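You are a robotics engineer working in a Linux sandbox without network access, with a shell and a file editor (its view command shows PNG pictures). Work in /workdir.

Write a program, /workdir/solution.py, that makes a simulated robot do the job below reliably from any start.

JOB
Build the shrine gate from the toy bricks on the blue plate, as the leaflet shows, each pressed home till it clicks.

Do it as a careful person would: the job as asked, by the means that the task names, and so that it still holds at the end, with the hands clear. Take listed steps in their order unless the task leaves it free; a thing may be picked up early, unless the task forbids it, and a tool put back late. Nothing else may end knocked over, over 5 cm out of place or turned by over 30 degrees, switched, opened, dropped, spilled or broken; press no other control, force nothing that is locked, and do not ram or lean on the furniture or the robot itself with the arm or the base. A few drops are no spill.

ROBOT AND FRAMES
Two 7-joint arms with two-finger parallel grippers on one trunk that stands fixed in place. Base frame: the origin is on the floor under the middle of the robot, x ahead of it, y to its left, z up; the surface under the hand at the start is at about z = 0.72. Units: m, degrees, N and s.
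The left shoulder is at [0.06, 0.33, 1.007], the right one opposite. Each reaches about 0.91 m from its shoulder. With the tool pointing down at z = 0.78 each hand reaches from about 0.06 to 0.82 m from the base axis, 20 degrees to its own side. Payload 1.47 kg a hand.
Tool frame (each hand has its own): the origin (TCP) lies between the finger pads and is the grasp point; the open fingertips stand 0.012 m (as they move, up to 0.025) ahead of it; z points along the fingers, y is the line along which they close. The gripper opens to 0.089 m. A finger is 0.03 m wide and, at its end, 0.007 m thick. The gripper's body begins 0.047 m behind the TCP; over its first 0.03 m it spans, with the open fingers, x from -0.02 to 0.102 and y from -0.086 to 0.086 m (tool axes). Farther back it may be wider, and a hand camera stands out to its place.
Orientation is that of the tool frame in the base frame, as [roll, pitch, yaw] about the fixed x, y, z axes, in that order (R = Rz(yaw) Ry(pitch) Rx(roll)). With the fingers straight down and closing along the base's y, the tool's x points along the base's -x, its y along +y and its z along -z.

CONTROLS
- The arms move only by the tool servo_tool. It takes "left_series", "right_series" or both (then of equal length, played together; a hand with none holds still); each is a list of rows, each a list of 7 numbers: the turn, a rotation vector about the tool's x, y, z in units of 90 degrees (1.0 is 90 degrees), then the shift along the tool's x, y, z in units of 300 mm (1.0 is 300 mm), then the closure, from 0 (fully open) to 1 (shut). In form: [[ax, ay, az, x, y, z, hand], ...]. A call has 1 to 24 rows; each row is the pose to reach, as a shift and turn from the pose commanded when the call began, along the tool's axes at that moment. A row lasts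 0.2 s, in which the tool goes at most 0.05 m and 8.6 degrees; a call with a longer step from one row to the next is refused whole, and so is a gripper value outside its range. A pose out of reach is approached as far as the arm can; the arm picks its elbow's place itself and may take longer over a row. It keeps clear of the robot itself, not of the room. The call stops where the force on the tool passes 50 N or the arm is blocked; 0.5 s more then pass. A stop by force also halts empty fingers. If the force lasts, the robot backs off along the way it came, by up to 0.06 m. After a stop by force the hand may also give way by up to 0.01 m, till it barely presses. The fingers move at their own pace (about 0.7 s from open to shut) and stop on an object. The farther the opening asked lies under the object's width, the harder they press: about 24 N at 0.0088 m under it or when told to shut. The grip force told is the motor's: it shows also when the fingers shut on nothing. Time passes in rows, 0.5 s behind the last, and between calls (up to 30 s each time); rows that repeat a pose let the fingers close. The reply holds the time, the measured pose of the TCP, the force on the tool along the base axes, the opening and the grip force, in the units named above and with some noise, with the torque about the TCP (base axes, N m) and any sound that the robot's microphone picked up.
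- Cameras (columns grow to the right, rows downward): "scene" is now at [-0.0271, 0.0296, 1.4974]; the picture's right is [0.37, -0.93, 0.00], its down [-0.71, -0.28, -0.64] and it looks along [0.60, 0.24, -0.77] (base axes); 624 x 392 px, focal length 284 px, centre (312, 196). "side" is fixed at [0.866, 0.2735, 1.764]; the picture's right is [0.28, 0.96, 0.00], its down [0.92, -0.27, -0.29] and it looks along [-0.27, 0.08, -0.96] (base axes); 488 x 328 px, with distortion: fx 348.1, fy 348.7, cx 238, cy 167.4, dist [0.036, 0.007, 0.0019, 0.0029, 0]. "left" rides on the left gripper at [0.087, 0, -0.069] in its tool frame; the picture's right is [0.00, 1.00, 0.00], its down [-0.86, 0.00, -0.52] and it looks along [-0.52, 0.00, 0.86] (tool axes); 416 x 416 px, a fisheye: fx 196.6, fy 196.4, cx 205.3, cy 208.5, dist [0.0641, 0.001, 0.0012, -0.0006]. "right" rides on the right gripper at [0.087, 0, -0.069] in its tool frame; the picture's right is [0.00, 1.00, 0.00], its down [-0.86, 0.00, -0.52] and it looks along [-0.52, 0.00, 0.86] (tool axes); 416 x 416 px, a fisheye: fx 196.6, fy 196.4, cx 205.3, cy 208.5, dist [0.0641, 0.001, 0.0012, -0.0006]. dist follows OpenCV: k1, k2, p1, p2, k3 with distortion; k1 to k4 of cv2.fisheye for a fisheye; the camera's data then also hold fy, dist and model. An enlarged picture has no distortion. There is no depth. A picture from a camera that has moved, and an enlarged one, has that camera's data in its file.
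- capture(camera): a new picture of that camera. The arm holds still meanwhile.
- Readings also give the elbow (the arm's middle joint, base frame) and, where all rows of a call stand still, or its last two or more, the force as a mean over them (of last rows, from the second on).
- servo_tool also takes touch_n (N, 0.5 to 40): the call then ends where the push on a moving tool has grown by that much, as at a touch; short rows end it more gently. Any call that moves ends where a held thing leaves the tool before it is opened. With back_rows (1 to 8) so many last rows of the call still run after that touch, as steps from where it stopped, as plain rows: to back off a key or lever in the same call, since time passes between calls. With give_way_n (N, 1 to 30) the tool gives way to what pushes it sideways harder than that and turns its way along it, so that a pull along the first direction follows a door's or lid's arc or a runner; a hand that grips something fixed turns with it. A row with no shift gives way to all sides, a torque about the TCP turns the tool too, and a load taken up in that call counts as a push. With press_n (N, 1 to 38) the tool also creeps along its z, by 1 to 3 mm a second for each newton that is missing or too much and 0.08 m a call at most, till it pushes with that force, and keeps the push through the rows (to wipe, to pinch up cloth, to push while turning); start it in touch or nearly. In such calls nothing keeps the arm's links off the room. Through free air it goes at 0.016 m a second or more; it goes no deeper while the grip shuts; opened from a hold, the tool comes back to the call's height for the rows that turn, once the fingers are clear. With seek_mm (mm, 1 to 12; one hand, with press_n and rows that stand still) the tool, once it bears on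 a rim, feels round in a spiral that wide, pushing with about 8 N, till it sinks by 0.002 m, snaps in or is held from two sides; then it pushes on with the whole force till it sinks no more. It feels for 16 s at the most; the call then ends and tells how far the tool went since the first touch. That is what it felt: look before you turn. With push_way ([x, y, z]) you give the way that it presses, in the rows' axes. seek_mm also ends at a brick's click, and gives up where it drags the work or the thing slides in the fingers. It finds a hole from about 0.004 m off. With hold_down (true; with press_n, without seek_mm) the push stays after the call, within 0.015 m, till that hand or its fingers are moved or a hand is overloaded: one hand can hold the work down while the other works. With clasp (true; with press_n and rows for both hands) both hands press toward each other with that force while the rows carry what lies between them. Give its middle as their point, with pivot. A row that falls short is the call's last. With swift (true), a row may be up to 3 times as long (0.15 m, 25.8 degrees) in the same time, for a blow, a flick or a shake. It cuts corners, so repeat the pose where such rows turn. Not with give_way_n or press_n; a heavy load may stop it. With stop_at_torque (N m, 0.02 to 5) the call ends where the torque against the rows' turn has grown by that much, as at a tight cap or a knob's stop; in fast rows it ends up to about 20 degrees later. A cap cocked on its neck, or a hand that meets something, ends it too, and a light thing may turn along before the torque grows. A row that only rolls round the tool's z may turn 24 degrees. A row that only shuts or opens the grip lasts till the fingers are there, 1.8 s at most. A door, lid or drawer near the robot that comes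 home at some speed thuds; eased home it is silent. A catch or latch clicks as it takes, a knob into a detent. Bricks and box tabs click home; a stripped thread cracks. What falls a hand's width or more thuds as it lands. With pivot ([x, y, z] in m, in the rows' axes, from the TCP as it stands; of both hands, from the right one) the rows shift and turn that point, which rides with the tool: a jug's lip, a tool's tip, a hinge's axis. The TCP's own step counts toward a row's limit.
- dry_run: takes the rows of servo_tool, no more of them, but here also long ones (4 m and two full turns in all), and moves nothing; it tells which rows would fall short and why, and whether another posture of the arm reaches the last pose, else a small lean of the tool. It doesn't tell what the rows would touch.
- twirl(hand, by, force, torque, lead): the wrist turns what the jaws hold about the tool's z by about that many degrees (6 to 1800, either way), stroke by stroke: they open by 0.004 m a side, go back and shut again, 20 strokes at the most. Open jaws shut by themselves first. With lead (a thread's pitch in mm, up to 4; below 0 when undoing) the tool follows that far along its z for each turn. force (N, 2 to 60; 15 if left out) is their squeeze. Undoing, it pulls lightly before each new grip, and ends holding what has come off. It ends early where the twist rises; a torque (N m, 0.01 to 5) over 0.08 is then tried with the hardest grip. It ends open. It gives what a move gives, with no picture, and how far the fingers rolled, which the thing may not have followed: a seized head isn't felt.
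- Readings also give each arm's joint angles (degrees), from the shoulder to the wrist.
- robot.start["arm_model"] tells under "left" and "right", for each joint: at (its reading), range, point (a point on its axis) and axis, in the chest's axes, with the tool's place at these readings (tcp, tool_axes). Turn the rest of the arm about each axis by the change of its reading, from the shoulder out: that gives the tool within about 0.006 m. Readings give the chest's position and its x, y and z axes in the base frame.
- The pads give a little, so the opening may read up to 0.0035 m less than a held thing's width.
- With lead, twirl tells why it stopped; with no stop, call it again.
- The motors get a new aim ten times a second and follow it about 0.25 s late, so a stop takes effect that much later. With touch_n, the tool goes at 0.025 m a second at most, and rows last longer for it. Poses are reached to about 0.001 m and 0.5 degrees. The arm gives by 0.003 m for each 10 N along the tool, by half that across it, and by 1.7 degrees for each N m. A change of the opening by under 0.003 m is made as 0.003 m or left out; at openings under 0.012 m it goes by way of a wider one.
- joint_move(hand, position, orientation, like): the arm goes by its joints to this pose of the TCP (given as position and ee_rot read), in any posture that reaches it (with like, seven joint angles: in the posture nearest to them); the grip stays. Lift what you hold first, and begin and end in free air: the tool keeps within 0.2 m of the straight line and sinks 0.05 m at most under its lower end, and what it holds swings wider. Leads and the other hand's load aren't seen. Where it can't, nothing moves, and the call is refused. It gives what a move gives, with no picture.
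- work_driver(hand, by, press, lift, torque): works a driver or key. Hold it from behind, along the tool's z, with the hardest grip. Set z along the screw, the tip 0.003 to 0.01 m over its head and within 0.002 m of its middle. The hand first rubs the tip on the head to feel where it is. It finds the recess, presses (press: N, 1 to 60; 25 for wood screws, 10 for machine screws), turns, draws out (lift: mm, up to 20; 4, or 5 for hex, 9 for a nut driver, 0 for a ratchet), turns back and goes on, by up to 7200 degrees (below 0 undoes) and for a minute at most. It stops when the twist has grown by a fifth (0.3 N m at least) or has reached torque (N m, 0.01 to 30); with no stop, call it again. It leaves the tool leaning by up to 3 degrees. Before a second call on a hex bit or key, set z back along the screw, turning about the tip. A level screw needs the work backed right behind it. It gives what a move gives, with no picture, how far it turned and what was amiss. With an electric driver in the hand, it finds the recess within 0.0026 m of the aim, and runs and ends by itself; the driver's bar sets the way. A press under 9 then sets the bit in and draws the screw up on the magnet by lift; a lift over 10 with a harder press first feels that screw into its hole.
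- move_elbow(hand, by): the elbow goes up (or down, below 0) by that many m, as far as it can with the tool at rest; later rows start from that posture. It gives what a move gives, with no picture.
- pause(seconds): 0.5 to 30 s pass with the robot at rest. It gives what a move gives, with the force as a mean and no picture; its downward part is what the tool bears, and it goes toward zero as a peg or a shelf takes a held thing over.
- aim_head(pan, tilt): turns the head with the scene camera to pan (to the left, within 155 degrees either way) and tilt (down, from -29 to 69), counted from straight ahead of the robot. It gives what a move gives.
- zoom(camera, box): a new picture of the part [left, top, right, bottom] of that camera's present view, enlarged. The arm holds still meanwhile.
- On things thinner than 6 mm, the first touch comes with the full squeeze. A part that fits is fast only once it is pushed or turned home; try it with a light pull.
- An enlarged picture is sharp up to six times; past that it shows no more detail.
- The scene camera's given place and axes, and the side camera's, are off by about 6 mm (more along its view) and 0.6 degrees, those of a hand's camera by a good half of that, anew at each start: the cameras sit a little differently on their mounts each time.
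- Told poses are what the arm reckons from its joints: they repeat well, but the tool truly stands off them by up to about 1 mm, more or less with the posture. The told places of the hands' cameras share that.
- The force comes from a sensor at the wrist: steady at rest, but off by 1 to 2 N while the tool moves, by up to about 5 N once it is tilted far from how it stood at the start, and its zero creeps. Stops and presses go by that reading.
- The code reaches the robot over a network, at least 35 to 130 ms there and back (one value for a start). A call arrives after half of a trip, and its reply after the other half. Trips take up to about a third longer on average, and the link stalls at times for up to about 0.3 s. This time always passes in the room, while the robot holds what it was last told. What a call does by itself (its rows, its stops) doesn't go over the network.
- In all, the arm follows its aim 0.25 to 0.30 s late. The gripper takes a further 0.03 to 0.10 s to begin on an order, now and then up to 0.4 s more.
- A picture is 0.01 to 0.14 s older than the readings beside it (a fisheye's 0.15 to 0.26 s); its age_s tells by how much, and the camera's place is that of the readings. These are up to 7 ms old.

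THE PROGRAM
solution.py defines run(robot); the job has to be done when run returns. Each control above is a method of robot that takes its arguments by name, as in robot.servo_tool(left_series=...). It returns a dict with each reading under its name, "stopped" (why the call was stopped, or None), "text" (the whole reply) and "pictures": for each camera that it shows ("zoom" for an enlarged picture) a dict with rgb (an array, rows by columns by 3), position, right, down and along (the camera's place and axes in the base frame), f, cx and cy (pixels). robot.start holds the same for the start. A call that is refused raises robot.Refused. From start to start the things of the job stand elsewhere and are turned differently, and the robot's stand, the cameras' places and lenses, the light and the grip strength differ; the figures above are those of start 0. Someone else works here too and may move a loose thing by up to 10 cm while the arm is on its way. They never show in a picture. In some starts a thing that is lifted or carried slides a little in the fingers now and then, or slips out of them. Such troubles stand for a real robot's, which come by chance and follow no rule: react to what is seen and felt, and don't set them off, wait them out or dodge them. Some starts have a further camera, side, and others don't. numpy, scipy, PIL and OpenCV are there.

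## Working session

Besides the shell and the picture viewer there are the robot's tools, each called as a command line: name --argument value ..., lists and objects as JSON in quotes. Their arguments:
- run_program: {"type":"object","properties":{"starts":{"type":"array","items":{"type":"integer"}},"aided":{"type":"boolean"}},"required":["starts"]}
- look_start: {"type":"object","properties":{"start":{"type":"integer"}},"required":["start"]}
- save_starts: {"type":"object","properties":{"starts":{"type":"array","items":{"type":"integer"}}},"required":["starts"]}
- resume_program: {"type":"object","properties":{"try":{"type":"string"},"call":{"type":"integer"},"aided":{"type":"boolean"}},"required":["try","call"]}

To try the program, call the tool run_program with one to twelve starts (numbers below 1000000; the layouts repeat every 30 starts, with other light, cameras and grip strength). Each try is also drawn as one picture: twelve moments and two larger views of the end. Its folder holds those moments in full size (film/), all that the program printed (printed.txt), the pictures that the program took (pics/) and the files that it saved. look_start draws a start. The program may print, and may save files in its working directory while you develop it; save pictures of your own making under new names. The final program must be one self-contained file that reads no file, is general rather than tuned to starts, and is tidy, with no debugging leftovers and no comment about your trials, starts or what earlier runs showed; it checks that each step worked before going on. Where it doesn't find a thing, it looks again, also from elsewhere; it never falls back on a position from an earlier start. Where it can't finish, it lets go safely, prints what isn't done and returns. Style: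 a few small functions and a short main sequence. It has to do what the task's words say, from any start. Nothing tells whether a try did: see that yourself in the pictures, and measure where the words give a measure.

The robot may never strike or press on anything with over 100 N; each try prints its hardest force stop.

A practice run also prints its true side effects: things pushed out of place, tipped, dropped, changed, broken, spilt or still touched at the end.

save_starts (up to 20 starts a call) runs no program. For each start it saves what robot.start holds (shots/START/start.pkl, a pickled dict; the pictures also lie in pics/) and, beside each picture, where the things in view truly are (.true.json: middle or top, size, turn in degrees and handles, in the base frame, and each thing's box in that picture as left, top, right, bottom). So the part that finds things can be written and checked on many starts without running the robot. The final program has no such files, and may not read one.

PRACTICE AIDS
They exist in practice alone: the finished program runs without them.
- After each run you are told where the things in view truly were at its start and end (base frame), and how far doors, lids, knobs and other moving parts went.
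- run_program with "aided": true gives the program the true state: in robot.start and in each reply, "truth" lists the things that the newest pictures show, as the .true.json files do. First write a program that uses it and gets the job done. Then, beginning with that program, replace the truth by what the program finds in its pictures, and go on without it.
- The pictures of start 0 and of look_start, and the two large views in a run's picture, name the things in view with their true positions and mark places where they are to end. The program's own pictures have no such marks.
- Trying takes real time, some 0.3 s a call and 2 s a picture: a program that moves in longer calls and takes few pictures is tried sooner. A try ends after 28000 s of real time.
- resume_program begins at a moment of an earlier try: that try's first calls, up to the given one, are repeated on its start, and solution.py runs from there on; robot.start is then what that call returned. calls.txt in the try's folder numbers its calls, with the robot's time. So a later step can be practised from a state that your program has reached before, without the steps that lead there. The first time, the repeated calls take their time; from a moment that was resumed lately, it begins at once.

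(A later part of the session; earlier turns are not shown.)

```bash
cd /workdir; cat src/b_vision.py; cat src/c_arm.py
```

```text
# ---------------------------------------------------------------- vision

COLOURS = ("wood", "blue", "red", "yellow", "black", "grey", "other")


def colour_labels(rgb):
    """Index into COLOURS for each pixel, judged against the table's wood in the same picture."""
    rgb = cv2.GaussianBlur(rgb, (0, 0), 0.7) + 6
    red, green, blue = rgb.transpose(2, 0, 1)
    wood = (green > 60) & (green < red * 1.02) & (green > red * 0.72) & (blue > green * 0.45) & (blue < green * 0.82)
    table = np.median(rgb[wood], 0) if wood.mean() > 0.02 else np.array([156.0, 136, 90])
    red, light, blue = np.log(rgb / table).transpose(2, 0, 1)
    warm, cold = red - light, blue - light
    tests = [cold > 0.72, warm + 0.45 * cold > 0.27, (cold < -0.26) & (light > -0.8), light < -0.65,
             (cold > 0.3) & (light < 0.12), (cold > 0.25) | (warm < -0.2)]
    return np.select(tests, range(1, len(COLOURS)), 0)


def hidden(points, eye, solids):
    """Which points have one of the convex solids between them and the eye."""
    covered = np.zeros(len(points), bool)
    for planes in solids:
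        start = planes[:, :3] @ points.T + planes[:, 3:] + 0.0002
        rate = (planes[:, :3] @ eye + planes[:, 3] + 0.0002)[:, None] - start
        cross = -start / np.where(abs(rate) < 1e-12, 1e-12, rate)
        covered |= np.where(rate < 0, cross, 0).max(0, initial=0) < np.where(rate >= 0, cross, 1).min(0, initial=1)
    return covered


def camera_pose(picture):
    axes = np.array([picture["right"], picture["down"], picture["along"]]).T
    return pose(picture["position"], Rotation.from_matrix(axes).as_rotvec())


def through_lens(lens, local):
    """Pixels of points given in the camera's frame."""
    if lens.get("model") == "fisheye":
        radius = np.maximum(norm(local[..., :2], axis=-1, keepdims=True), 1e-9)
        angle = np.arctan2(radius, local[..., 2:])
        flat = local[..., :2] / radius * angle * np.polyval([*lens["dist"][::-1], 1], angle ** 2)
    else:
        flat = local[..., :2] / np.maximum(local[..., 2:], 1e-3)
    return flat * (lens["f"], lens.get("fy", lens["f"])) + (lens["cx"], lens["cy"])


class View:
    """A picture of the hand camera, with its corrected pose and the solids that block it."""

    def __init__(self, picture, mount, blockers):
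        self.lens, self.blockers, self.tensors = picture, blockers, {}
        self.rgb = np.asarray(picture["rgb"], np.float32)
        self.fisheye = picture.get("model") == "fisheye"
        self.told = camera_pose(picture)
        self.pose = self.told @ mount

    @property
    def eye(self):
        return self.pose[:3, 3]

    def project(self, points):
        return through_lens(self.lens, (points - self.eye) @ self.pose[:3, :3])

    def scale(self, point):
        """Pixels per metre at a point."""
        return self.lens["f"] / (norm(point - self.eye) if self.fisheye else (point - self.eye) @ self.pose[:3, 2])

    def sees(self, points, solids=()):
        pixels, size = self.project(points), np.array(self.rgb.shape[1::-1])
        seen = ((pixels > 3) & (pixels < size - 4)).all(1)
        if self.fisheye:
            seen &= norm(pixels - size / 2, axis=1) < 0.52 * size[0]
        seen[seen] = ~hidden(points[seen], self.eye, [*self.blockers, *solids])
        return seen

    def read(self, image, pixels):
        column = np.clip(np.rint(pixels[..., 0]).astype(int), 0, image.shape[1] - 1)
        row = np.clip(np.rint(pixels[..., 1]).astype(int), 0, image.shape[0] - 1)
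        return image[row, column]

    def edges(self, model):
        """The visible edge samples of a placed model: their mask, pixels and normals in the picture."""
        seen = self.sees(model.points, model.solids)
        pixels = self.project(model.points[seen])
        along = self.project(model.points[seen] + 1e-4 * model.tangents[seen]) - pixels
        return seen, pixels, along[:, ::-1] * (1, -1) / np.maximum(norm(along, axis=1, keepdims=True), 1e-9)

    def contrast(self, pixels, normals, blur):
        """How clearly (0 to 1) the picture shows an edge across these normals."""
        blur = max(0.7, round(blur * 2) / 2)
        if blur not in self.tensors:
            smooth = cv2.GaussianBlur(np.sqrt(self.rgb + 10) * 20 * blur, (0, 0), blur)
            down, right = np.gradient(smooth, axis=(0, 1))
            self.tensors[blur] = np.dstack([(right * right).sum(2), (right * down).sum(2), (down * down).sum(2)])
        tensor, (x, y) = self.read(self.tensors[blur], pixels), normals.T
        across = np.maximum(tensor[..., 0] * x * x + 2 * tensor[..., 1] * x * y + tensor[..., 2] * y * y, 0)
        strength = np.maximum(np.sqrt(across) - np.sqrt(abs(tensor[..., 0] + tensor[..., 2] - across)), 0)
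        return strength / (strength + 5)

    def nearest_edge(self, pixels, normals, window):
        """Offset along each normal to the best edge within the window, and that edge's strength."""
        offsets = spread(window + 1, 0.5)
        line = pixels[:, None] + normals[:, None] * offsets[:, None]
        side = normals[:, None, ::-1] * (1, -1)
        profile = sum(cv2.remap(self.rgb, (line + k * side).astype(np.float32), None, cv2.INTER_CUBIC,
                                borderMode=cv2.BORDER_REPLICATE) for k in (-1, 0, 1)) / 3
        slope = norm(profile[:, 2:] - profile[:, :-2], axis=2)
        before, middle, after = slope[:, :-2], slope[:, 1:-1], slope[:, 2:]
        peaks = middle * ((middle >= before) & (middle >= after))
        best = np.arange(len(pixels)), np.argmax(peaks * np.exp(-(offsets[2:-2] / window) ** 2), 1)
        bend = np.minimum(before[best] - 2 * middle[best] + after[best], -1e-6)
        return offsets[2:-2][best[1]] + np.clip((before[best] - after[best]) / bend / 4, -0.25, 0.25), peaks[best]


def search(views, model, guesses, shifts, blur):
    """For each guess the shift that lays the model's edges best on the pictures, best first."""
    found = []
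    for guess in guesses:
        placed, total, count = model.at(guess), np.zeros(len(shifts)), 10
        for view in views:
            seen, _, normals = view.edges(placed)
            some = np.arange(seen.sum())[::1 + seen.sum() // 400]
            weights = np.where(model.straight[seen][some], 1, 0.3)
            pixels = view.project(placed.points[seen][some] + shifts[:, None])
            total += view.contrast(pixels, normals[some], blur * view.scale(guess[:3, 3])) @ weights
            count += weights.sum()
        found.append((total.max() / count, pose(shifts[total.argmax()]) @ guess))
    return [matrix for _, matrix in sorted(found, key=lambda item: -item[0])]


def refine(views, model, start, slack, anchor=None):
    """Fit a pose to the edges. slack: how far it may leave the anchor, in m and rad along its own axes."""
    anchor = start if anchor is None else anchor
    state, slack = vector_of(inv(anchor) @ start), np.array(slack)
    for reach in (0.0014, 0.001, 0.0007, 0.0005, 0.0003):
        sights = [(view, *view.edges(model.at(anchor @ pose(state[:3], state[3:])))) for view in views]
        sights = [(view, model.points[seen], normals) for view, seen, _, normals in sights if seen.any()]
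        for _ in range(3):
            poses = [anchor @ pose(s[:3], s[3:]) for s in state + np.r_[np.zeros((1, 6)), np.eye(6) * 1e-5]]
            normal, pull = np.diag(slack ** -2), -state / slack ** 2
            for view, points, normals in sights:
                pixels, *nudged = view.project(np.array([apply(matrix, points) for matrix in poses]))
                window = max(1.5, reach * view.scale(apply(poses[0], points.mean(0))))
                miss, strength = view.nearest_edge(pixels, normals, window)
                rates = ((nudged - pixels) * normals).sum(2) / 1e-5
                weight = strength ** 2 / (strength ** 2 + 36) / (1 + (miss / (0.35 * window)) ** 2)
                normal, pull = normal + (rates * weight) @ rates.T, pull + rates @ (weight * miss)
            state = state + np.linalg.solve(normal, pull)
    return anchor @ pose(state[:3], state[3:])


def support(views, model, matrix):
    """The share of the model's visible edges that the pictures confirm."""
    placed, hits = model.at(matrix), [np.zeros(10)]
    for view in views:
        seen, pixels, normals = view.edges(placed)
        if seen.any():
            near = max(0.7, 0.00025 * view.scale(placed.points[seen].mean(0)))
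            miss, strength = view.nearest_edge(pixels, normals, 2.5 * near)
            hits.append((abs(miss) < near) * strength ** 2 / (strength ** 2 + 25))
    return np.concatenate(hits).mean()


def match(views, model, guesses, shifts, slack, keep=2):
    """Search coarsely, fit the best few guesses and return the winner as (support, pose)."""
    fits = [refine(views, model, start, slack) for start in search(views, model, guesses, shifts, 0.001)[:keep]]
    return best_of((support(views, model, fit), fit) for fit in fits)


ON_TABLE = (0.01, 0.01, 0.0004, 0.15 * DEG, 0.15 * DEG, 10 * DEG)
NEAR = (0.01, 0.01, 0.00001, 0.003 * DEG, 0.003 * DEG, 10 * DEG)
FREE = (0.01, 0.01, 0.01, 2 * DEG, 2 * DEG, 10 * DEG)
ANYHOW = (0.005, 0.005, 0.005, 8 * DEG, 8 * DEG, 8 * DEG)


def match_on_table(views, model, guess, reach, turns, slack=ON_TABLE, keep=2):
    steps = spread(reach, 0.002)
    guesses = [guess @ level(0, 0, 0, turn) for turn in turns]
    return match(views, model, guesses, grid(steps, steps, [0]), slack, keep)


# ---------------------------------------------------------------- arm and hand camera

def azimuth(point, shoulder=SHOULDER):
    return np.arctan2(point[1] - shoulder[1], point[0] - shoulder[0])


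def to_polar(tool, shoulder=SHOULDER):
    """Radius, azimuth, height, swivel of the camera away from outward, and the lean along two axes."""
    bearing = azimuth(tool[:3, 3], shoulder)
    axis = np.cross((0, 0, -1), tool[:3, 2])
    lean = axis * np.arccos(np.clip(-tool[2, 2], -1, 1)) / max(norm(axis), 1e-9)
    swivel = wrap(yaw_of(pose(turn=-lean) @ tool) - bearing)
    return np.r_[norm((tool[:3, 3] - shoulder)[:2]), bearing, tool[2, 3], swivel, apply(level(0, 0, 0, -bearing), lean)[:2]]


def from_polar(polar, shoulder=SHOULDER):
    radius, bearing, height, swivel, roll, pitch = polar
    return level(*shoulder[:2], 0, bearing) @ pose((radius, 0, height), (roll, pitch, 0)) @ level(0, 0, 0, swivel) @ DOWN


def reachable(tool):
    """Whether the left arm gets there with a bent elbow and away from the limit of its last joint."""
    wrist = tool[:3, 3] - 0.247 * tool[:3, 2] - SHOULDER
    across = wrist - tool[:3, 2] * (wrist @ tool[:3, 2])
    return norm(wrist - 0.076 * across / norm(across)) < 0.622 and abs(to_polar(tool)[3]) < 140 * DEG


class Arm:
    """Smooth moves, guarded approaches and presses of one arm."""

    def __init__(self, robot, side):
        self.robot, self.side, self.closure = robot, side, 0.0
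        self.shoulder = SHOULDER * (1, 1 if side == "left" else -1, 1)
        self.note(robot.start)
        self.aim = self.tcp

    def note(self, reply):
        position, angles, self.width, self.force = (
            reply[f"{self.side}_{name}"] for name in ("position", "ee_rot", "gripper_width", "force"))
        self.tcp = pose(position, Rotation.from_euler("xyz", angles, degrees=True).as_rotvec())
        self.stopped, self.clicked = reply["stopped"], "click" in str(reply.get("heard"))

    def send(self, poses, loaded=False, **options):
        steps = inv(self.aim) @ np.array(poses)
        rows = [[*turn_of(step) / (np.pi / 2), *step[:3, 3] / 0.3, self.closure] for step in steps]
        self.note(self.robot.servo_tool(**{f"{self.side}_series": np.array(rows).tolist()}, **options))
        told, way = poses[-1], steps[-1, :3, 3]
        if self.stopped:
            share = (inv(self.aim) @ self.tcp)[:3, 3] @ way / max(way @ way, 1e-9)
            told = self.aim @ pose(share * way, share * turn_of(steps[-1]))
        gap = vector_of(inv(told) @ self.tcp)
        if loaded:
            self.aim = told
        else:
            self.aim = told @ pose(0.3 * gap[:3], 0.3 * gap[3:]) if norm(gap[:3]) < 0.0015 else self.tcp

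    def path(self, target, shares):
        start, end = to_polar(self.aim, self.shoulder), to_polar(target, self.shoulder)
        return [from_polar(start + (end - start) * share, self.shoulder) for share in shares]

    def extent(self, target, stride):
        """In how many rows of that stride the way can be made."""
        way = np.array(self.path(target, np.linspace(0, 1, 9)))
        steps = inv(way[:-1]) @ way[1:]
        return 8 * max(max(norm(step[:3, 3]) / stride, norm(turn_of(step)) / (8 * DEG)) for step in steps)

    def move(self, target, settle=0):
        """Ease to a pose through free air."""
        while self.extent(target, 0.04) > 13:
            self.move(self.path(target, [0.5])[0])
        count = int(1.5 * self.extent(target, 0.04)) + 2
        shares = np.minimum(np.arange(1, count + settle + 1) / count, 1)
        self.send(self.path(target, shares ** 2 * (3 - 2 * shares)))
        if self.stopped:
            raise Setback(f"the move was stopped: {self.stopped}")

    def approach(self, target, touch, stride=0.002, settle=0):
        """Go slowly to a pose; tell whether something was touched on the way."""
        count = min(20, int(self.extent(target, stride)) + 1)
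        self.send(self.path(target, np.minimum(np.arange(1, count + settle + 1) / count, 1)), touch_n=touch)
        return bool(self.stopped)

    def press(self, force, floor):
        """Push straight down in stages till it clicks, the force is reached or the tool sinks under the floor.

        The loaded arm yields upward and outward, so the aim goes down and inward. Tell whether it clicked.
        """
        start, zero, load = self.aim, self.force[2], 0
        radius, bearing, height = to_polar(start, self.shoulder)[:3]
        lean = 0.36 - (height - 0.757) - 0.6 * (radius - 0.63)
        way = -np.array([lean * np.cos(bearing), lean * np.sin(bearing), 1])
        for _ in range(9):
            rest = raised(start, self.tcp[2, 3] - height)
            load += np.clip(force - self.force[2] + zero, 0, 5) * 0.0008
            self.send([pose(way * load) @ rest] * 2, loaded=True)
            if self.clicked or self.force[2] - zero > force - 1 or self.tcp[2, 3] < floor:
                break
        clicked = self.clicked
        self.send([raised(start, self.tcp[2, 3] - height)] * 2, loaded=True)
        return clicked or self.clicked

    def grip(self, opening):
        self.closure = float(np.clip(1 - opening / FULL_OPENING, 0, 1))
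        self.send([self.aim])


class Eye:
    """The left hand's camera."""

    def __init__(self, robot, arm):
        self.robot, self.arm, self.lens = robot, arm, robot.start["pictures"]["left"]
        self.on_tool, self.mount = inv(arm.tcp) @ camera_pose(self.lens), np.eye(4)

    def view(self, picture):
        return View(picture, self.mount, (GRIPPER_BODY + fingers(self.arm.width)).at(self.arm.tcp).solids)

    def wide(self):
        return self.view(self.robot.capture(camera="left")["pictures"]["left"])

    def zoom(self, middle, half):
        size = np.array(self.lens["rgb"].shape[1::-1])
        half = np.clip(half, 0.08 * size[0], 0.28 * size[0])
        middle = np.clip(middle, half + 0.05 * size, 0.95 * size - half)
        box = [int(value) for value in (*middle - half, *middle + half)]
        return self.view(self.robot.zoom(camera="left", box=box)["pictures"]["zoom"])

    def look_at(self, points, margin=12):
        pixels = through_lens(self.lens, apply(inv(self.arm.tcp @ self.on_tool @ self.mount), points))
        return self.zoom((pixels.min(0) + pixels.max(0)) / 2, np.ptp(pixels, axis=0).max() / 2 + margin)

    def calibrate(self, sightings, base):
        """Find how the camera sits on its mount from (view, pose) fits of the base plate; give the misfit in pixels."""
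        corners = grid((-0.08, 0.08), (-0.032, 0.032), [PLATE])

        def misses(state):
            mount, plate = pose(state[:3], state[3:6]), raised(base @ level(*state[6:8], 0, state[9]), state[8])
            seen = [through_lens(view.lens, apply(inv(view.told @ mount) @ plate, corners))
                    - view.project(apply(fit, corners)) for view, fit in sightings]
            return np.r_[np.ravel(seen), state / (*[0.004] * 3, *[0.5 * DEG] * 3, 0.02, 0.02, 0.0005, 0.1)]

        result = least_squares(misses, np.zeros(10), x_scale=0.001)
        self.mount = pose(result.x[:3], result.x[3:6])
        return np.sqrt(np.mean(result.fun[:-10] ** 2))
```

```bash
cd /workdir; cat src/d_scene.py
```

```text
# ---------------------------------------------------------------- what lies where

CELL, VOXEL = 0.0025, 0.003
MAP_X, MAP_Y = np.arange(0.25, 1.0, CELL), np.arange(-0.25, 0.92, CELL)
CELLS = grid(MAP_X, MAP_Y, [TABLE + 0.008])
SURE, LIKELY = 0.5, 0.35


@dataclass(eq=False)
class Piece:
    kind: Kind
    pose: np.ndarray

    @property
    def model(self):
        return self.kind.model.at(self.pose)

    @property
    def standing(self):
        """Whether it stands studs up on the bare table."""
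        return self.pose[2, 2] > np.cos(3 * DEG) and abs(self.pose[2, 3] - TABLE) < 0.0025


def colour_map(views):
    """The colour of each cell of the table, as the wide views agree on it. Large things count as "other"."""
    votes = np.zeros((len(COLOURS), len(CELLS)))
    for view in views:
        if view.fisheye:
            seen = np.flatnonzero(view.sees(CELLS))
            votes[view.read(colour_labels(view.rgb), view.project(CELLS[seen])), seen] += 1
    votes = votes.reshape(-1, len(MAP_X), len(MAP_Y))
    votes[-1] += ~votes.any(0)
    thing = (votes[0] <= 0.25 * votes.sum(0)) | (votes[1:4].max(0) >= 0.5 * votes.sum(0))
    glare_proof = np.array([0, 4, 4, 4, 2, 1, 0.7])[:, None, None]
    colours = np.array(COLOURS)[(ndimage.uniform_filter(votes * thing, (1, 5, 5)) * glare_proof).argmax(0) * thing]
    colours[ndimage.binary_opening(ndimage.binary_fill_holes(thing), np.ones((41, 41)))] = "other"
    return colours


def base_guess(colours):
    """The level pose in which the outline of the base plate covers most blue and least table."""
    blue = np.select([colours == "blue", colours == "wood", colours == "other"], [1, -0.5, 0], 0.2)
    offsets, found = spread(0.09, CELL), []
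    for yaw in np.arange(0, np.pi, 3 * DEG):
        inside = (abs(apply(level(0, 0, 0, -yaw), grid(offsets, offsets, [0]))) < BASE.size / 2).all(1)
        cover = cv2.filter2D(blue, -1, inside.reshape(len(offsets), -1) / inside.sum())
        found.append((cover.max(), level(*CELLS[cover.argmax(), :2], TABLE, yaw)))
    return best_of(found)[1]


def patches(colours, colour):
    """The patches of a colour that have table around them, as (level pose, length, width)."""
    labels, count = ndimage.label(ndimage.binary_opening(colours == colour, np.ones((3, 3))))
    for index in range(1, count + 1):
        patch = labels == index
        if 0.0005 < patch.sum() * CELL ** 2 < 0.02:
            around = cv2.dilate(patch.astype(np.uint8), np.ones((11, 11))) > patch
            middle, sides, angle = cv2.minAreaRect(CELLS[patch.ravel(), :2].astype(np.float32))
            if (colours[around] == "wood").mean() > 0.3 and norm(middle - SHOULDER[:2]) < 0.92:
                yaw = angle * DEG + np.pi / 2 * (sides[1] > sides[0])
                yield level(*middle, TABLE, yaw), max(sides) + CELL, min(sides) + CELL


def identify(views, colour, place, length, width):
    """The standing piece that explains a coloured patch best, as (support, piece)."""
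    fits = [(0, None)]
    for kind in LOOSE_KINDS:
        if kind.colour == colour and -0.015 < length - kind.length < 0.026 and -0.012 < width - kind.width < 0.02:
            ends = (0, 180) if kind.sloped else (0,)
            turns = np.arange(0, 90, 10) if kind.symmetry == 4 else grid(ends, spread(8, 4)).sum(1)
            score, fit = match_on_table(views, kind.model, place, 0.01, turns * DEG, keep=1 + 2 * kind.sloped)
            fits.append((score, Piece(kind, fit)))
    return best_of(fits)


def footprint(model, margin):
    """The cells of the map under a placed model."""
    corners = np.rint((model.points[:, 1::-1] - (MAP_Y[0], MAP_X[0])) / CELL).astype(np.int32)
    mask = cv2.fillConvexPoly(np.zeros((len(MAP_X), len(MAP_Y)), np.uint8), cv2.convexHull(corners), 1)
    return cv2.dilate(mask, np.ones((2 * round(margin / CELL) + 1,) * 2)) > 0


def evidence(views, colour, known, points):
    """For each point: the views that show this colour there, unexplained by known pieces, less those that show table."""
    total = np.zeros(len(points))
    for view in views:
        labels = colour_labels(view.rgb)
        votes = (labels == COLOURS.index(colour)) - 1.0 * (labels == 0)
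        for piece in known:
            if piece.kind.colour == colour:
                outline = cv2.convexHull(np.rint(view.project(piece.model.points)).astype(np.int32))
                cv2.polylines(cv2.fillConvexPoly(votes, outline, 0), [outline], True, 0, 3)
        votes[[0, -1]] = votes[:, [0, -1]] = 0
        votes = view.read(votes, view.project(points))
        votes[votes > 0] = view.sees(points[votes > 0])
        total += votes
    for piece in known:
        total[(abs(apply(inv(piece.pose), points) - (0, 0, piece.kind.size[2] / 2)) < piece.kind.size / 2 - 0.001).all(1)] = -3
    return np.where(points[:, 2] < TABLE - 0.001, -3, total)


def attitudes(kind):
    """Turns in which a fallen piece may lie: on any face, at any yaw, level or leaning."""
    heading = {1: np.positive, 2: np.abs, 4: np.zeros_like}[kind.symmetry]
    faces = {(*np.rint(turn[:3, 2]), *np.rint(heading(turn[:3, 0]))): turn for turn in CUBE_TURNS}.values()
    step = 10 * DEG if kind.length < 0.07 else 6 * DEG
    leans = [pose(turn=lean) for lean in grid(spread(0.6, step * 1.2), spread(0.6, step * 1.2), [0]) if norm(lean) < 0.66]
    return [level(0, 0, 0, yaw) @ lean @ face for face in faces for lean in leans for yaw in np.arange(0, 1.55, step)]


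def fit_fallen(views, kind, known, place):
    """The pose of a piece that lies anyhow near that place, as (support, piece)."""
    axis, middle = spread(norm(kind.size) / 2 + 0.024, VOXEL), pose((0, 0, -kind.size[2] / 2))
    volume = evidence(views, kind.colour, known, place + grid(axis, axis, axis))
    strides = np.array([len(axis) ** 2, len(axis), 1]) / VOXEL
    shifts = grid(*[spread(0.018, VOXEL)] * 3)
    starts, body = np.rint(shifts @ strides).astype(int) + len(volume) // 2, kind.model.points[kind.model.straight][::4]
    guesses = []
    for turn in attitudes(kind):
        cells = np.rint(np.rint(apply(turn @ middle, body) * 0.92 / VOXEL) * VOXEL @ strides).astype(int)
        cover = volume[starts[:, None] + cells].mean(1) - 10 * shifts[:, 2]
        guesses.append((cover.max(), pose(place + shifts[cover.argmax()]) @ turn @ middle))
    guesses = [guess for _, guess in sorted(guesses, key=lambda item: -item[0])[:700]]
    starts = search(views, kind.model, guesses, grid(*[spread(0.004, 0.002)] * 3), 0.0012)[:16]
    fits = [refine(views, kind.model, refine(views, kind.model, start, ANYHOW), ANYHOW) for start in starts]
    return best_of((support(views, kind.model, fit), Piece(kind, fit)) for fit in fits)


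class Scene:
    """The base plate with what is built on it, the loose pieces and the room around other things."""

    def __init__(self):
        self.base, self.built, self.loose, self.room = None, [], [], None

    @property
    def gate(self):
        return sum((step.kind.model.at(step.seat) for step in self.built), BASE.model)

    @property
    def pieces(self):
        return [Piece(BASE, self.base), *(Piece(step.kind, self.base @ step.seat) for step in self.built), *self.loose]

    def lacking(self, kind):
        """How many pieces of that kind are neither built in nor found."""
        return sum(step.kind is kind for step in LEAFLET) - sum(piece.kind is kind for piece in self.pieces)

    def find_base(self, views, least=0.4):
        guess = base_guess(colour_map(views))
        score, base = match_on_table(views, self.gate, guess, 0.02, spread(8 * DEG, 2 * DEG), keep=1)
        if score < least:
            raise Setback("the blue plate is not in sight")
        same_way = self.base is None or base[:3, 0] @ self.base[:3, 0] > 0
        self.base = level(*base[:2, 3], TABLE, yaw_of(base) + np.pi * (not same_way))

    def follow_base(self, view, reach):
        """Fit the gate anew to a close picture. After a wide search, no other row of studs may fit better."""
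        score, base = match_on_table([view], self.gate, self.base, reach, [0], NEAR, 1)
        shifts = np.array([(-2, 0), (2, 0), (0, -1), (0, 1)] if reach > 0.005 else []) * PITCH
        if score < max([SURE] + [support([view], self.gate, base @ level(*shift, 0)) - 0.02 for shift in shifts]):
            raise Setback("the base plate is not where it was seen")
        self.base = level(*base[:2, 3], TABLE, yaw_of(base))

    def find_pieces(self, views):
        """Find the pieces that stand free on the table, and map the room around the leaflet and other large things."""
        gate, self.loose = self.gate.at(self.base), []
        for view in views:
            view.blockers = view.blockers + gate.solids
        colours = colour_map(views)
        colours[footprint(gate, 0.003)] = "wood"
        fits = [identify(views, colour, *patch) for colour in COLOURS[2:6] for patch in patches(colours, colour)]
        for score, piece in sorted(fits, key=lambda item: -item[0]):
            if score > SURE and self.lacking(piece.kind):
                self.loose.append(Piece(piece.kind, level(*piece.pose[:2, 3], TABLE, yaw_of(piece.pose))))
        large = ndimage.binary_opening(colours == "other", np.ones((21, 21)))
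        self.room = (ndimage.distance_transform_edt(~large) - ndimage.distance_transform_edt(large)) * CELL

    def trace_of(self, views, kind):
        """Where the wide views show something of that kind's colour that is not accounted for, or None."""
        axes = np.arange(0.3, 0.98, 0.006), np.arange(-0.2, 0.88, 0.006), np.arange(TABLE + 0.002, 0.9, 0.006)
        points = grid(*axes)
        votes = evidence([view for view in views if view.fisheye], kind.colour, self.pieces, points)
        votes = np.maximum(votes, 0) ** 2 * (self.room_at(points) > 0)
        votes = ndimage.uniform_filter(votes.reshape([len(axis) for axis in axes]), (5, 5, 3))
        blobs = ndimage.label(votes > 0.5 * votes.max())[0].ravel()
        return points[blobs == blobs[votes.argmax()]].mean(0) if votes.max() > 0.8 else None

    def add_fallen(self, views, kind, place):
        known = self.pieces
        for view in views:
            view.blockers = view.blockers + [solid for piece in known for solid in piece.model.solids
                                             if norm(piece.pose[:2, 3] - place[:2]) < 0.15]
        score, piece = fit_fallen(views, kind, known, place)
        if score > LIKELY:
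            self.loose.append(piece)

    def room_at(self, points):
        """Distance from the points, seen from above, to the leaflet, the toy box and what is unseen; below 0 inside."""
        index = (np.atleast_2d(points)[:, :2] - (MAP_X[0], MAP_Y[0])) / CELL
        return ndimage.map_coordinates(self.room, index.T, order=1, mode="nearest")

    def obstacles(self, but=None):
        return np.concatenate([piece.model.points[::2] for piece in self.pieces if piece is not but])
```

```bash
cd /workdir; cat src/e_build.py; cat dev/mk.sh; cat dev/debug.py
```

```text
# ---------------------------------------------------------------- planning grasps

PLAY = 0.010


def clearance(tool, solids, points):
    local = apply(inv(tool), points[norm(points[:, :2] - tool[:2, 3], axis=1) < 0.16])
    return min((local @ planes[:, :3].T + planes[:, 3]).max(1).min(initial=1) for planes in solids)


def grasp_pose(piece, along, quarter, roll, pitch, tip_height):
    """The tool's pose with its axis through the piece and its lowest fingertip at that height over the table."""
    opening = piece.kind.width + PLAY
    tool = piece.pose @ level(along, 0, 0, quarter * np.pi / 2) @ DOWN @ pose(turn=(roll, 0, 0)) @ pose(turn=(0, pitch, 0))
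    tips = grid((-0.0155, 0.0155), np.array((-1, 1)) * (opening / 2 + 0.007), [tip_length(opening)])
    height = tip_height - (tips @ tool[2, :3]).min()
    back = tool[:3, 2] * (height - 0.68 * piece.kind.height) / tool[2, 2]
    return pose((*back[:2], height)) @ tool


def building_grasps(piece, step):
    """Upright grasps from which the piece can be pressed onto its seat, as (cost, tool)."""
    kind = piece.kind
    tip_height = 0.001 if kind.height < BRICK else 0.005 if kind.sloped else 0.007
    for quarter in range(0, 4, 1 if kind.symmetry == 4 else 2):
        if kind.symmetry == 4:
            for shift in (-0.002, 0.002) if step.beside else (0,):
                yield 0, grasp_pose(piece, 0, quarter, 0, 0, tip_height) @ pose((shift, 0, 0))
        else:
            yield 0, grasp_pose(piece, -0.006 * kind.sloped, quarter, 0, 0, tip_height)


def fetching_grasps(piece):
    """Grasps, leaning if need be, that are good enough to bring the piece to a better place."""
    kind = piece.kind
    alongs = [-0.008] if kind.sloped else spread(kind.length / 2 - PITCH, PITCH)
    rolls = spread(22 if kind.height == BRICK else 2, 2)
    for along, quarter, roll, pitch in itertools.product(
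            alongs, range(0, 4, 1 if kind.symmetry == 4 else 2), rolls, range(-15, 46, 5)):
        tip_height = 0.0015 if roll or pitch or kind.height < BRICK else 0.007
        yield abs(pitch) / 10 + abs(roll) / 3 + abs(along) * 60, grasp_pose(
            piece, along, quarter, roll * DEG, pitch * DEG, tip_height)


def best_grasp(scene, piece, grasps):
    """The cheapest grasp that is in reach and clear of everything else, as (cost, piece, tool), or None."""
    hand, others, best = hand_model(piece.kind.width + PLAY) + CAMERA_BLOCK, scene.obstacles(but=piece), None
    for cost, tool in sorted(grasps, key=lambda item: item[0]):
        if (best is None or cost < best[0]) and reachable(tool):
            gap = clearance(tool, hand.solids, others)
            cost += (max(0, 0.008 - gap) * 1000 + max(0, 0.015 - scene.room_at(apply(tool, hand.points)).min()) * 300
                     + (to_polar(tool)[3] / (90 * DEG)) ** 4)
            if gap > 0.002 and (best is None or cost < best[0]):
                best = (cost, piece, tool)
    return best


def cheapest(plans):
    return min(filter(None, plans), key=lambda plan: plan[0], default=None)


def free_spot(scene, held, tool):
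    """A pose of the tool that sets the held piece down, level, where there is room and reach."""
    placed, others, options = tool @ held.pose, scene.obstacles(), []
    upright = level(0, 0, 0, yaw_of(placed))
    solids = (hand_model(held.kind.width + PLAY) + CAMERA_BLOCK + held.model).solids
    for radius, bearing in grid(np.arange(0.46, 0.67, 0.02), spread(50 * DEG, 2.5 * DEG)):
        spot = level(*SHOULDER[:2], TABLE, bearing) @ level(radius, 0, 0, -azimuth(placed[:3, 3])) @ upright
        target, room = spot @ inv(held.pose), scene.room_at(spot[:3, 3])[0]
        if room > 0.07 and reachable(target):
            gap = min(clearance(target, solids, others), clearance(spot, held.kind.model.solids, others) - 0.012)
            options.append((min(gap, 0.02) * 30 + min(room, 0.13) * 5 - norm(spot[:2, 3] - placed[:2, 3]), target))
    if not options:
        raise Setback("there is no room to set the piece down")
    return max(options, key=lambda item: item[0])[1]


# ---------------------------------------------------------------- the job

IN_HAND = (0.004, 0.001, 0.001, 0.03 * DEG, 0.3 * DEG, 0.3 * DEG)
PRESS_FORCE = {4: 20, 8: 32, 12: 38}


class Builder:
    def __init__(self, robot):
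        self.robot, self.arm, self.scene, self.held = robot, Arm(robot, "left"), Scene(), None
        self.eye = Eye(robot, self.arm)

    def get_ready(self):
        """Take the right arm out of the way and lift the left hand over the leaflet."""
        right = Arm(self.robot, "right")
        radius, _, height, swivel, *_ = to_polar(right.tcp, right.shoulder)
        right.move(raised(right.tcp, 1.08 - height))
        right.move(right.path(level(*right.shoulder[:2], 0, -0.1 - azimuth(right.tcp[:3, 3], right.shoulder))
                              @ level(*-right.shoulder[:2], 0) @ right.tcp, [1])[0])
        self.arm.move(raised(self.arm.tcp, 1.1 - self.arm.tcp[2, 3]))
        self.arm.move(from_polar((0.52, 15 * DEG, 1.1, 90 * DEG * np.sign(to_polar(self.arm.tcp)[3]), 0, 0)))

    def overview(self):
        """Wide and enlarged pictures of the table from three places."""
        views, side = [], np.sign(azimuth(self.arm.tcp[:3, 3])) or 1
        for bearing in np.array((24, 0, -24)) * side * DEG:
            self.arm.move(from_polar((0.58, bearing, 1.03, 0, 0, -12 * DEG)), settle=2)
            views += [self.eye.wide(), self.eye.look_at(grid((0.46, 0.8), 0.33 + 0.5 * bearing + spread(0.18, 0.18), [TABLE]), 0)]
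        return views

    def calibrate(self):
        """Look at the base plate from far and near to learn how the camera really sits; then find the pieces."""
        views = self.overview()
        self.scene.find_base(views, 0)
        sightings, base = views[1::2], self.scene.base
        for swivel, radius in ((-70, 0.0), (70, 0.0)):
            tool = from_polar((min(0.66, norm(base[:2, 3] - SHOULDER[:2]) + radius), azimuth(base[:3, 3]), 0.85, swivel * DEG, 0, 0))
            self.arm.move(tool, settle=2)
            self.arm.note(self.robot.move_elbow(hand="left", by=0.2))
            self.arm.move(tool, settle=2)
            sightings.append(self.eye.look_at(apply(base, BASE.model.points)))
        fits = [(view, *match_on_table([view], BASE.model, base, 0.012, spread(2 * DEG, DEG), FREE, 1)) for view in sightings]
        good = [(view, fit) for view, score, fit in fits if score > SURE]
        if len(good) < 3 or self.eye.calibrate(good, level(*base[:2, 3], TABLE, yaw_of(base))) > 2.5:
            raise Setback("the pictures of the base plate do not agree")
        for view in views:
            view.pose = view.told @ self.eye.mount
        self.survey(views)

    def survey(self, views=None):
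        if views is None:
            self.rise()
            self.arm.closure = 0.0
            views = self.overview()
        self.scene.find_base(views)
        self.scene.find_pieces(views)

    def rise(self, height=None):
        height = self.scene.top + 0.055 if height is None else height
        if self.arm.aim[2, 3] < height - 0.003:
            self.arm.move(raised(self.arm.aim, height - self.arm.aim[2, 3]))

    def travel(self, target):
        """Go over everything on the table to a pose, turning the hand where there is more room."""
        arm, scene = self.arm, self.scene
        way = np.array(arm.path(target, np.linspace(0, 1, 40)))[:, :3, 3]
        beside_gate = (abs(apply(inv(scene.base), way)[:, :2]) < (0.19, 0.14)).all(1).any()
        height = max(scene.top if beside_gate else TABLE + 0.03, target[2, 3] - 0.052) + 0.052
        self.rise(height)
        start, end = to_polar(arm.aim), to_polar(raised(target, height - target[2, 3]))
        rooms = scene.room_at(way[[0, -1]])
        if rooms.min() < 0.12 and abs(start[3] - end[3]) > 30 * DEG:
            arm.move(from_polar(np.r_[(start[:3] + end[:3]) / 2, (start, end)[rooms.argmin()][3:]]))
        if height > target[2, 3] + 0.003:
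            arm.move(from_polar(end))
        arm.move(target, settle=3)

    def pick(self, piece, tool):
        arm, kind = self.arm, piece.kind
        arm.closure = 1 - (kind.width + PLAY) / FULL_OPENING
        self.travel(tool @ pose((0, 0, -0.05)))
        view = self.eye.look_at(piece.model.points, 25)
        score, found = match_on_table([view], kind.model, piece.pose, 0.006, spread(4 * DEG, 4 * DEG), NEAR, 1)
        if score < SURE:
            raise Setback(f"the {kind.name} is not where it was seen")
        found = level(*found[:2, 3], TABLE, yaw_of(found))
        tool, piece.pose = found @ inv(piece.pose) @ tool, found
        arm.move(tool @ pose((0, 0, -0.03)))
        if arm.approach(tool, touch=4, stride=0.004) and arm.tcp[2, 3] > tool[2, 3] + 0.003:
            raise Setback("a finger met something on the way down")
        grasp_height = arm.tcp[2, 3]
        arm.grip(0)
        self.scene.loose.remove(piece)
        self.held = Piece(kind, inv(raised(tool, grasp_height - tool[2, 3])) @ piece.pose)
        self.check_hold()
        self.rise(TABLE + 0.082)
        self.check_hold()

    def check_hold(self):
        if self.arm.width < self.held.kind.width / 2:
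            name, self.held = self.held.kind.name, None
            raise Setback(f"the {name} is not in the fingers")

    def put_down(self):
        arm, held = self.arm, self.held
        tool = free_spot(self.scene, held, arm.aim)
        self.travel(raised(tool, 0.045))
        self.check_hold()
        arm.move(raised(tool, 0.015))
        arm.approach(raised(tool, -0.003), touch=2.5)
        placed = arm.tcp @ held.pose
        arm.grip(held.kind.width + PLAY)
        self.scene.loose.append(Piece(held.kind, level(*placed[:2, 3], TABLE, yaw_of(placed))))
        self.held = None
        arm.move(arm.aim @ pose((0, 0, -0.045)))

    def fetch(self, step):
        """Get a piece for this step into the hand, first bringing it nearer or clearing its neighbours if need be."""
        scene = self.scene
        for _ in range(4):
            wanted = [piece for piece in scene.loose if piece.kind is step.kind]
            if not wanted:
                raise Setback(f"no {step.kind.name} is in sight")
            plans = [best_grasp(scene, piece, building_grasps(piece, step)) for piece in wanted]
            plan = cheapest((cost + 10 * norm(tool[:2, 3] - scene.base[:2, 3]), piece, tool)
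                            for cost, piece, tool in filter(None, plans))
            if plan:
                return self.pick(*plan[1:])
            neighbours = [piece for piece in scene.loose if piece not in wanted
                          and clearance(wanted[0].pose, step.kind.model.solids, piece.model.points) < 0.02]
            plan = (cheapest(best_grasp(scene, piece, fetching_grasps(piece)) for piece in wanted)
                    or cheapest(best_grasp(scene, piece, fetching_grasps(piece)) for piece in neighbours))
            if not plan:
                break
            self.pick(*plan[1:])
            self.put_down()
        raise Setback(f"the {step.kind.name} cannot be gripped")

    def seating_pose(self, step):
        """The tool's pose that seats the held piece, the way round that keeps the fingers off its neighbour."""
        kind, seat = step.kind, self.scene.base @ step.seat
        tools = [seat @ level(0, 0, 0, turn) @ inv(self.held.pose) for turn in (0, np.pi)[:kind.symmetry]]
        if kind.symmetry == 4:
            tools += [seat @ level(0, 0, 0, turn) @ inv(self.held.pose) for turn in (np.pi / 2, -np.pi / 2)]
            tools = [tool for tool in tools if abs(tool[:3, 0] @ seat[:3, 0]) > 0.7]
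        return min(tools, key=lambda tool: abs(to_polar(tool)[3] - to_polar(self.arm.aim)[3])
                   - 3000 * step.beside * (inv(seat) @ tool)[0, 3])

    def sight(self, step, reach, around):
        """Measure, in one picture, where the piece is in the fingers and where the gate stands."""
        scene, held, tool = self.scene, self.held, self.arm.tcp
        self.check_hold()
        view = self.eye.look_at(np.r_[apply(tool, held.model.points), apply(scene.base, around.points)], 20)
        steps = spread(reach, 0.002)
        guesses = [tool @ pose(turn=(0, pitch, 0)) @ held.pose for pitch in spread(reach * 16, 4 * DEG)]
        start = search([view], held.kind.model, guesses, grid(steps, [0], steps) @ tool[:3, :3].T, 0.001)[0]
        found = refine([view], held.kind.model, start, IN_HAND, anchor=tool @ held.pose)
        if support([view], held.kind.model, found) < SURE:
            raise Setback(f"the {held.kind.name} does not sit in the fingers as it should")
        held.pose = inv(tool) @ found
        view.blockers += held.kind.model.at(found).solids
        scene.follow_base(view, reach)

    def place(self, step):
        """Bring the held piece over its seat and press it home."""
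        arm, scene, landing = self.arm, self.scene, step.kind.model.at(step.seat)
        self.travel(raised(self.seating_pose(step), 0.045))
        self.sight(step, 0.008, scene.gate)
        aside = pose(scene.base[:3, 0] * np.sign(step.along) * 0.0012 * step.beside)
        arm.move(aside @ raised(self.seating_pose(step), 0.028))
        if arm.approach(aside @ raised(self.seating_pose(step), 0.008), touch=4, stride=0.004, settle=2):
            raise Setback(f"the {step.kind.name} met something over its seat")
        clicked = False
        for attempt in range(8):
            self.sight(step, 0.002, landing)
            tool = self.seating_pose(step)
            arm.move(raised(tool, 0.0065))
            arm.approach(raised(tool, -0.002), touch=2, stride=0.001)
            clicked |= arm.press(36, tool[2, 3] - 0.001)
            if clicked and arm.tcp[2, 3] < tool[2, 3] + 0.001:
                return self.release(step)
        raise Setback(f"the {step.kind.name} does not click home")

    def release(self, step):
        """Let go of the seated piece and see that it has stayed."""
        arm, scene = self.arm, self.scene
        arm.grip(step.kind.width + PLAY)
        scene.built.append(step)
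        self.held = None
        arm.move(raised(arm.aim, 0.05), settle=2)
        view = self.eye.look_at(apply(scene.base, scene.gate.points), 20)
        scene.follow_base(view, 0.004)
        support([view], step.kind.model, scene.base @ step.seat)

    def recover(self):
        """Empty the hand and look at the table anew."""
        if self.held and self.arm.width > self.held.kind.width / 2:
            self.put_down()
        self.held = None
        self.survey()

    def build(self, step):
        for attempt in range(6):
            try:
                if attempt:
                    self.recover()
                if step not in self.scene.built:
                    self.fetch(step)
                    self.place(step)
                return
            except Setback as setback:
                print(f"Setback: {setback}.")
        raise Setback(f"the {step.kind.name} could not be built in")


def run(robot):
    builder = Builder(robot)
    try:
        builder.get_ready()
        builder.calibrate()
        for step in LEAFLET:
            builder.build(step)
        print("The shrine gate is built.")
    except Setback as setback:
        print(f"Not done: {setback}.")
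    builder.rise(1.0)
#!/bin/bash
cd /workdir
cat src/a_models.py src/b_vision.py src/c_arm.py src/d_scene.py src/e_build.py > solution.py
for f in "$@"; do cat dev/$f.py >> solution.py; done
python3 -c "import ast;ast.parse(open('solution.py').read())" && wc -l solution.py


# ======== debugging layer (development only)
import pickle as _pk, time as _tm, os as _os
np.set_printoptions(precision=2, suppress=True, linewidth=200)
_U = np.array([1e3] * 3 + [1 / DEG] * 3)
class _Proxy:
    def __init__(s, robot):
        s._r = robot; s.start = robot.start; s.Refused = robot.Refused; s.log = []; s.states = []; s.n = 0; s.truth = robot.start.get('truth'); s.time = 0
    def __getattr__(s, name):
        f = getattr(s._r, name)
        def call(**kw):
            r = f(**kw); s.n += 1; s.time = r.get('time', s.time)
            if r.get('pictures'): s.truth = r.get('truth')
            s.log.append((name, kw, r)); s.states.append(_state()); return r
        return call
_P = None; _B = None; _step = None
_KINDS = [BASE, *LOOSE_KINDS]
def _state():
    b = _B
    if b is None or not hasattr(b, 'eye'): return None
    pc = lambda p: p and (_KINDS.index(p.kind), p.pose.copy())
    return dict(base=b.scene.base, built=len(b.scene.built), loose=[pc(p) for p in b.scene.loose], room=b.scene.room, held=pc(b.held), mount=b.eye.mount, closure=b.arm.closure)
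_init = Builder.__init__
def _dinit(s, robot):
    global _B
    _B = s; _init(s, robot)
Builder.__init__ = _dinit
def _resume(robot, folder, call, state_at=None):
    start, log, states = _pk.load(open(f'/workdir/{folder}/log.pkl', 'rb'))
    now = robot.start; robot.start = start; b = Builder(robot)
    b.arm.note(now if 'left_position' in now else [r for _, _, r in log[:call] if 'left_position' in r][-1]); b.arm.aim = b.arm.tcp
    st = states[(state_at or call) - 1]; pc = lambda p: p and Piece(_KINDS[p[0]], p[1])
    b.scene.base, b.scene.built, b.scene.loose, b.scene.room = st['base'], LEAFLET[:st['built']], [pc(p) for p in st['loose']], st['room']
    b.held, b.eye.mount, b.arm.closure = pc(st['held']), st['mount'], st['closure']
    robot.log, robot.states, robot.n = log[:call], states[:call], call
    return b
def _say(*a): print(f'[{_P.n} {_P.time:.0f}s]', *a)
def _draw(view, model, M, tag):
    im = cv2.resize(view.rgb.astype(np.uint8), None, fx=2, fy=2, interpolation=cv2.INTER_CUBIC)
    seen, px, n = view.edges(model.at(M))
    for u in px * 2 + .5: cv2.circle(im, tuple(u.round().astype(int)), 1, (0, 255, 0), -1)
    cv2.imwrite(f'ov_{_P.n:03d}_{tag}.jpg', im[..., ::-1])
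_support = support
_last = []
def support(views, model, M):
    q = _support(views, model, M)
    _last.append(int(q * 100))
    if len(views) == 1:
        if len(_last) in (1, 2): _draw(views[0], model, M, len(_last))
    return q
_send = Arm.send
def _dsend(s, poses, **o):
    _send(s, poses, **o); r = _P.log[-1][2]
    if o or s.stopped or r.get('heard') or len(poses) == 1:
        off = ''
        if getattr(_B, "held", None) and _step and _B.scene.base is not None:
            seat = _B.scene.base @ _step.seat; e = inv(seat) @ s.tcp @ _B.held.pose
            if norm(e[:3, 3]) < 0.03: off = f'off {e[:3, 3] * 1e3} tilt {e[:2, 2] / DEG} yaw {wrap(4 * yaw_of(e)) / 4 / DEG:.1f}'
        _say('   ', o.get('touch_n', 'L' * len(o)), 'z=%.4f' % s.tcp[2, 3], off, 'F', s.force, 'w', s.width, (s.stopped or '').split(':')[-1][:22], r.get('heard') or '')
Arm.send = _dsend
def _wrap(cls, name, post=None, pre=None):
    f = getattr(cls, name)
    def g(s, *a, **k):
        _last.clear(); c = pre(s, *a) if pre else None; t = _tm.process_time()
        try: r = f(s, *a, **k)
        except Setback as e:
            if post: _say(name, 'FAILED', e, _last)
            raise
        if post: _say(name, post(s, c, r, *a), _last, 'cpu %.1f' % (_tm.process_time() - t))
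        return r
    setattr(cls, name, g)
_wrap(Eye, 'calibrate', lambda s, c, r, *a: f'rms {r:.2f} {vector_of(s.mount) * _U}')
_wrap(Scene, 'find_base', lambda s, c, r, *a: f'{s.base[:3, 3] * 1e3} {yaw_of(s.base) / DEG:.1f}')
_wrap(Scene, 'find_pieces', lambda s, c, r, *a: ' '.join(f"{p.kind.name.replace(' ', '')}({p.pose[0, 3]:.3f},{p.pose[1, 3]:.3f},{yaw_of(p.pose) / DEG:.0f})" for p in s.loose))
_wrap(Builder, 'pick', lambda s, c, r, p, t: f'moved {vector_of(inv(c) @ p.pose) * _U} w {s.arm.width}',
      lambda s, p, t: (_say('PICK', p.kind.name, p.pose[:2, 3] * 1e3, 'polar', to_polar(t) * [1e3, 1 / DEG, 1e3, 1 / DEG, 1 / DEG, 1 / DEG]), p.pose.copy())[1])
_wrap(Builder, 'sight', lambda s, c, r, *a: f'held {vector_of(inv(c[0]) @ s.held.pose) * _U} base {vector_of(inv(c[1]) @ s.scene.base) * _U} z {s.scene.base[2, 3]:.4f} seat z {s.seating_pose(a[0])[2, 3]:.4f}',
      lambda s, *a: (s.held.pose.copy(), s.scene.base.copy()))
_wrap(Builder, 'release', lambda s, c, r, *a: f'base {vector_of(inv(c) @ s.scene.base) * _U}', lambda s, *a: s.scene.base.copy())
_step = None
def _pre_build(s, st):
    global _step
    _step = st; _say('==== STEP', LEAFLET.index(st), st.kind.name)
_wrap(Builder, 'build', None, _pre_build)
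_wrap(Builder, 'put_down', lambda s, c, r, *a: f'{s.scene.loose[-1].pose[:2, 3] * 1e3}')
_approach = Arm.approach
_run = run
def run(robot):
    global _P
    _P = _Proxy(robot)
    import sys as _sys
    _o = _sys.stdout; _sys.stdout = open('dbg.txt', 'w', buffering=1)
    try: _run(_P)
    finally:
        _pk.dump((_P.start, _P.log, _P.states), open('log.pkl', 'wb')); _say('end; cpu %.0f' % _tm.process_time())
        _sys.stdout = _o; print(''.join(l[:110].rstrip() + '\n' for l in open('dbg.txt') if not l.startswith('[')), end='')
```

```bash
cd /workdir; cat dev/press.py; ls runs | tail -14; python3 dev/press.py runs/017_start12*/dbg.txt 2>&1 | head -40; cat dev/rep.py; python3 - <<'E'
import pickle
s=pickle.load(open('shots/0/start.pkl','rb'))
for j in s['arm_model']['left']['joints'] if 'joints' in s['arm_model']['left'] else [s['arm_model']['left']]: print(j)
E
```

```text
import sys,re
for f in sys.argv[1:]:
    print('##',f);cur=''
    for l in open(f'runs/{f}/dbg.txt'):
        if 'STEP' in l: st=l.split('STEP')[1].split()[0]
        m=re.search(r'\]\s+(\S*) z=(\S+) off \[\s*(\S+)\s+(\S+)\s+(\S+?)\s*\] tilt \[\s*(\S+)\s+(\S+?)\s*\] yaw (\S+) F \[(\S+), (\S+), (\S+)\]',l)
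        if not m: continue
        k=m.group(1);v=[float(x) for x in m.groups()[1:]]
        if k=='2':
            if cur: print(cur)
            cur=f's{st:>2} ({v[1]:.1f},{v[2]:.1f}) z{v[3]:.1f}:'
        elif k=='L':
            cur+=f' {v[9]:.0f}@{v[3]:.1f}'+('*' if 'click' in l else '')+(f'[{v[7]:.0f},{v[8]:.0f}]' if abs(v[7])+abs(v[8])>3 else '')
    print(cur)
011_start0
012_start0
013_start0
014_start0
015_start0
016_start0
016_start4
016_start7
017_start1
017_start12
017_start15
017_start23
017_start4
017_start7
## runs/017_start12/dbg.txt
Traceback (most recent call last):
  File "/workdir/dev/press.py", line 4, in <module>
    for l in open(f'runs/{f}/dbg.txt'):
             ~~~~^^^^^^^^^^^^^^^^^^^^^
FileNotFoundError: [Errno 2] No such file or directory: 'runs/runs/017_start12/dbg.txt/dbg.txt'
import sys;sys.path.insert(0,'/workdir/dev')
from t3 import *
U=np.array([1e3]*3+[1/DEG]*3)
KINDS=[BASE,*LOOSE_KINDS]
pal=np.array([(200,170,110),(0,0,255),(255,0,0),(255,255,0),(0,0,0),(130,130,130),(255,255,255)],np.uint8)
T=lambda r:pose(r['left_position'],Rotation.from_euler('xyz',r['left_ee_rot'],degrees=True).as_rotvec())
class Run:
    def __init__(s,name):
        d=pickle.load(open(f'/workdir/runs/{name}/log.pkl','rb'));s.start,s.log=d[:2];s.states=d[2] if len(d)>2 else None
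    def reading(s,call): return [r for _,_,r in s.log[:call] if 'left_position' in r][-1]
    def view(s,call,mount=None):
        r=s.reading(call);mount=s.states[-1]['mount'] if mount is None else mount
        return View(list(s.log[call-1][2]['pictures'].values())[0],mount,(GRIPPER_BODY+fingers(r['left_gripper_width'])).at(T(r)).solids)
    def survey(s,call,mount=None,n=3):
        idx=[i+1 for i in range(call) if s.log[i][0]=='capture'][-n:]
        return [s.view(j,mount) for i in idx for j in (i,i+1)]
    def scene(s,call):
        st=s.states[call-1];sc=Scene();sc.base,sc.built,sc.room=st['base'],LEAFLET[:st['built']],st['room']
        sc.loose=[Piece(KINDS[k],p) for k,p in st['loose']];sc.held=st['held'] and Piece(KINDS[st['held'][0]],st['held'][1]);return sc
def cmap(vs): return pal[np.vectorize(COLOURS.index)(colour_map(vs))][::-1,::-1]
def draw(v,items,k=2):
    im=cv2.resize(v.rgb.astype(np.uint8),None,fx=k,fy=k,interpolation=cv2.INTER_CUBIC)
    for m,M in items:
        seen,px,n=v.edges(m.at(M))
        for u in px*k+(k-1)/2: cv2.circle(im,tuple(u.round().astype(int)),1 if k>1 else 0,(0,255,0),-1)
    return im
def save(ims,cols,out='/workdir/dev/m1.png'):
    h=max(i.shape[0] for i in ims);w=max(i.shape[1] for i in ims);M=np.zeros((h*-(-len(ims)//cols),w*cols,3),np.uint8)
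    for k,i in enumerate(ims): M[k//cols*h:,k%cols*w:][:i.shape[0],:i.shape[1]]=i
    cv2.imwrite(out,M[...,::-1])
{'at': [-43.77, -26.0, 14.38, 125.14, 6.38, 80.21, 148.14], 'range': [[-175.0, 175.0], [-116.0, 118.0], [-175.0, 175.0], [-3.0, 181.0], [-175.0, 175.0], [-95.0, 178.0], [-175.0, 175.0]], 'point': [[0.06, 0.33, 0.0], [0.06, 0.33, 0.0], [-0.0328, 0.2411, 0.2633], [0.0093, 0.2633, 0.2856], [0.3115, 0.4413, 0.3033], [0.3115, 0.4413, 0.3033], [0.3761, 0.4813, 0.2063]], 'axis': [[0.0, 0.0, -1.0], [-0.6918, 0.7221, 0.0], [0.3166, 0.3033, -0.8988], [-0.509, 0.8539, 0.1089], [-0.8368, -0.5205, 0.17], [-0.5283, 0.8491, -0.0007], [-0.0004, 0.0006, 1.0]], 'slides': [False, False, False, False, False, False, False], 'tcp': [0.3761, 0.4813, 0.0565], 'tool_axes': [[-1.0, -0.0006, -0.0004], [-0.0006, 1.0, -0.0006], [0.0004, -0.0006, -1.0]]}
```

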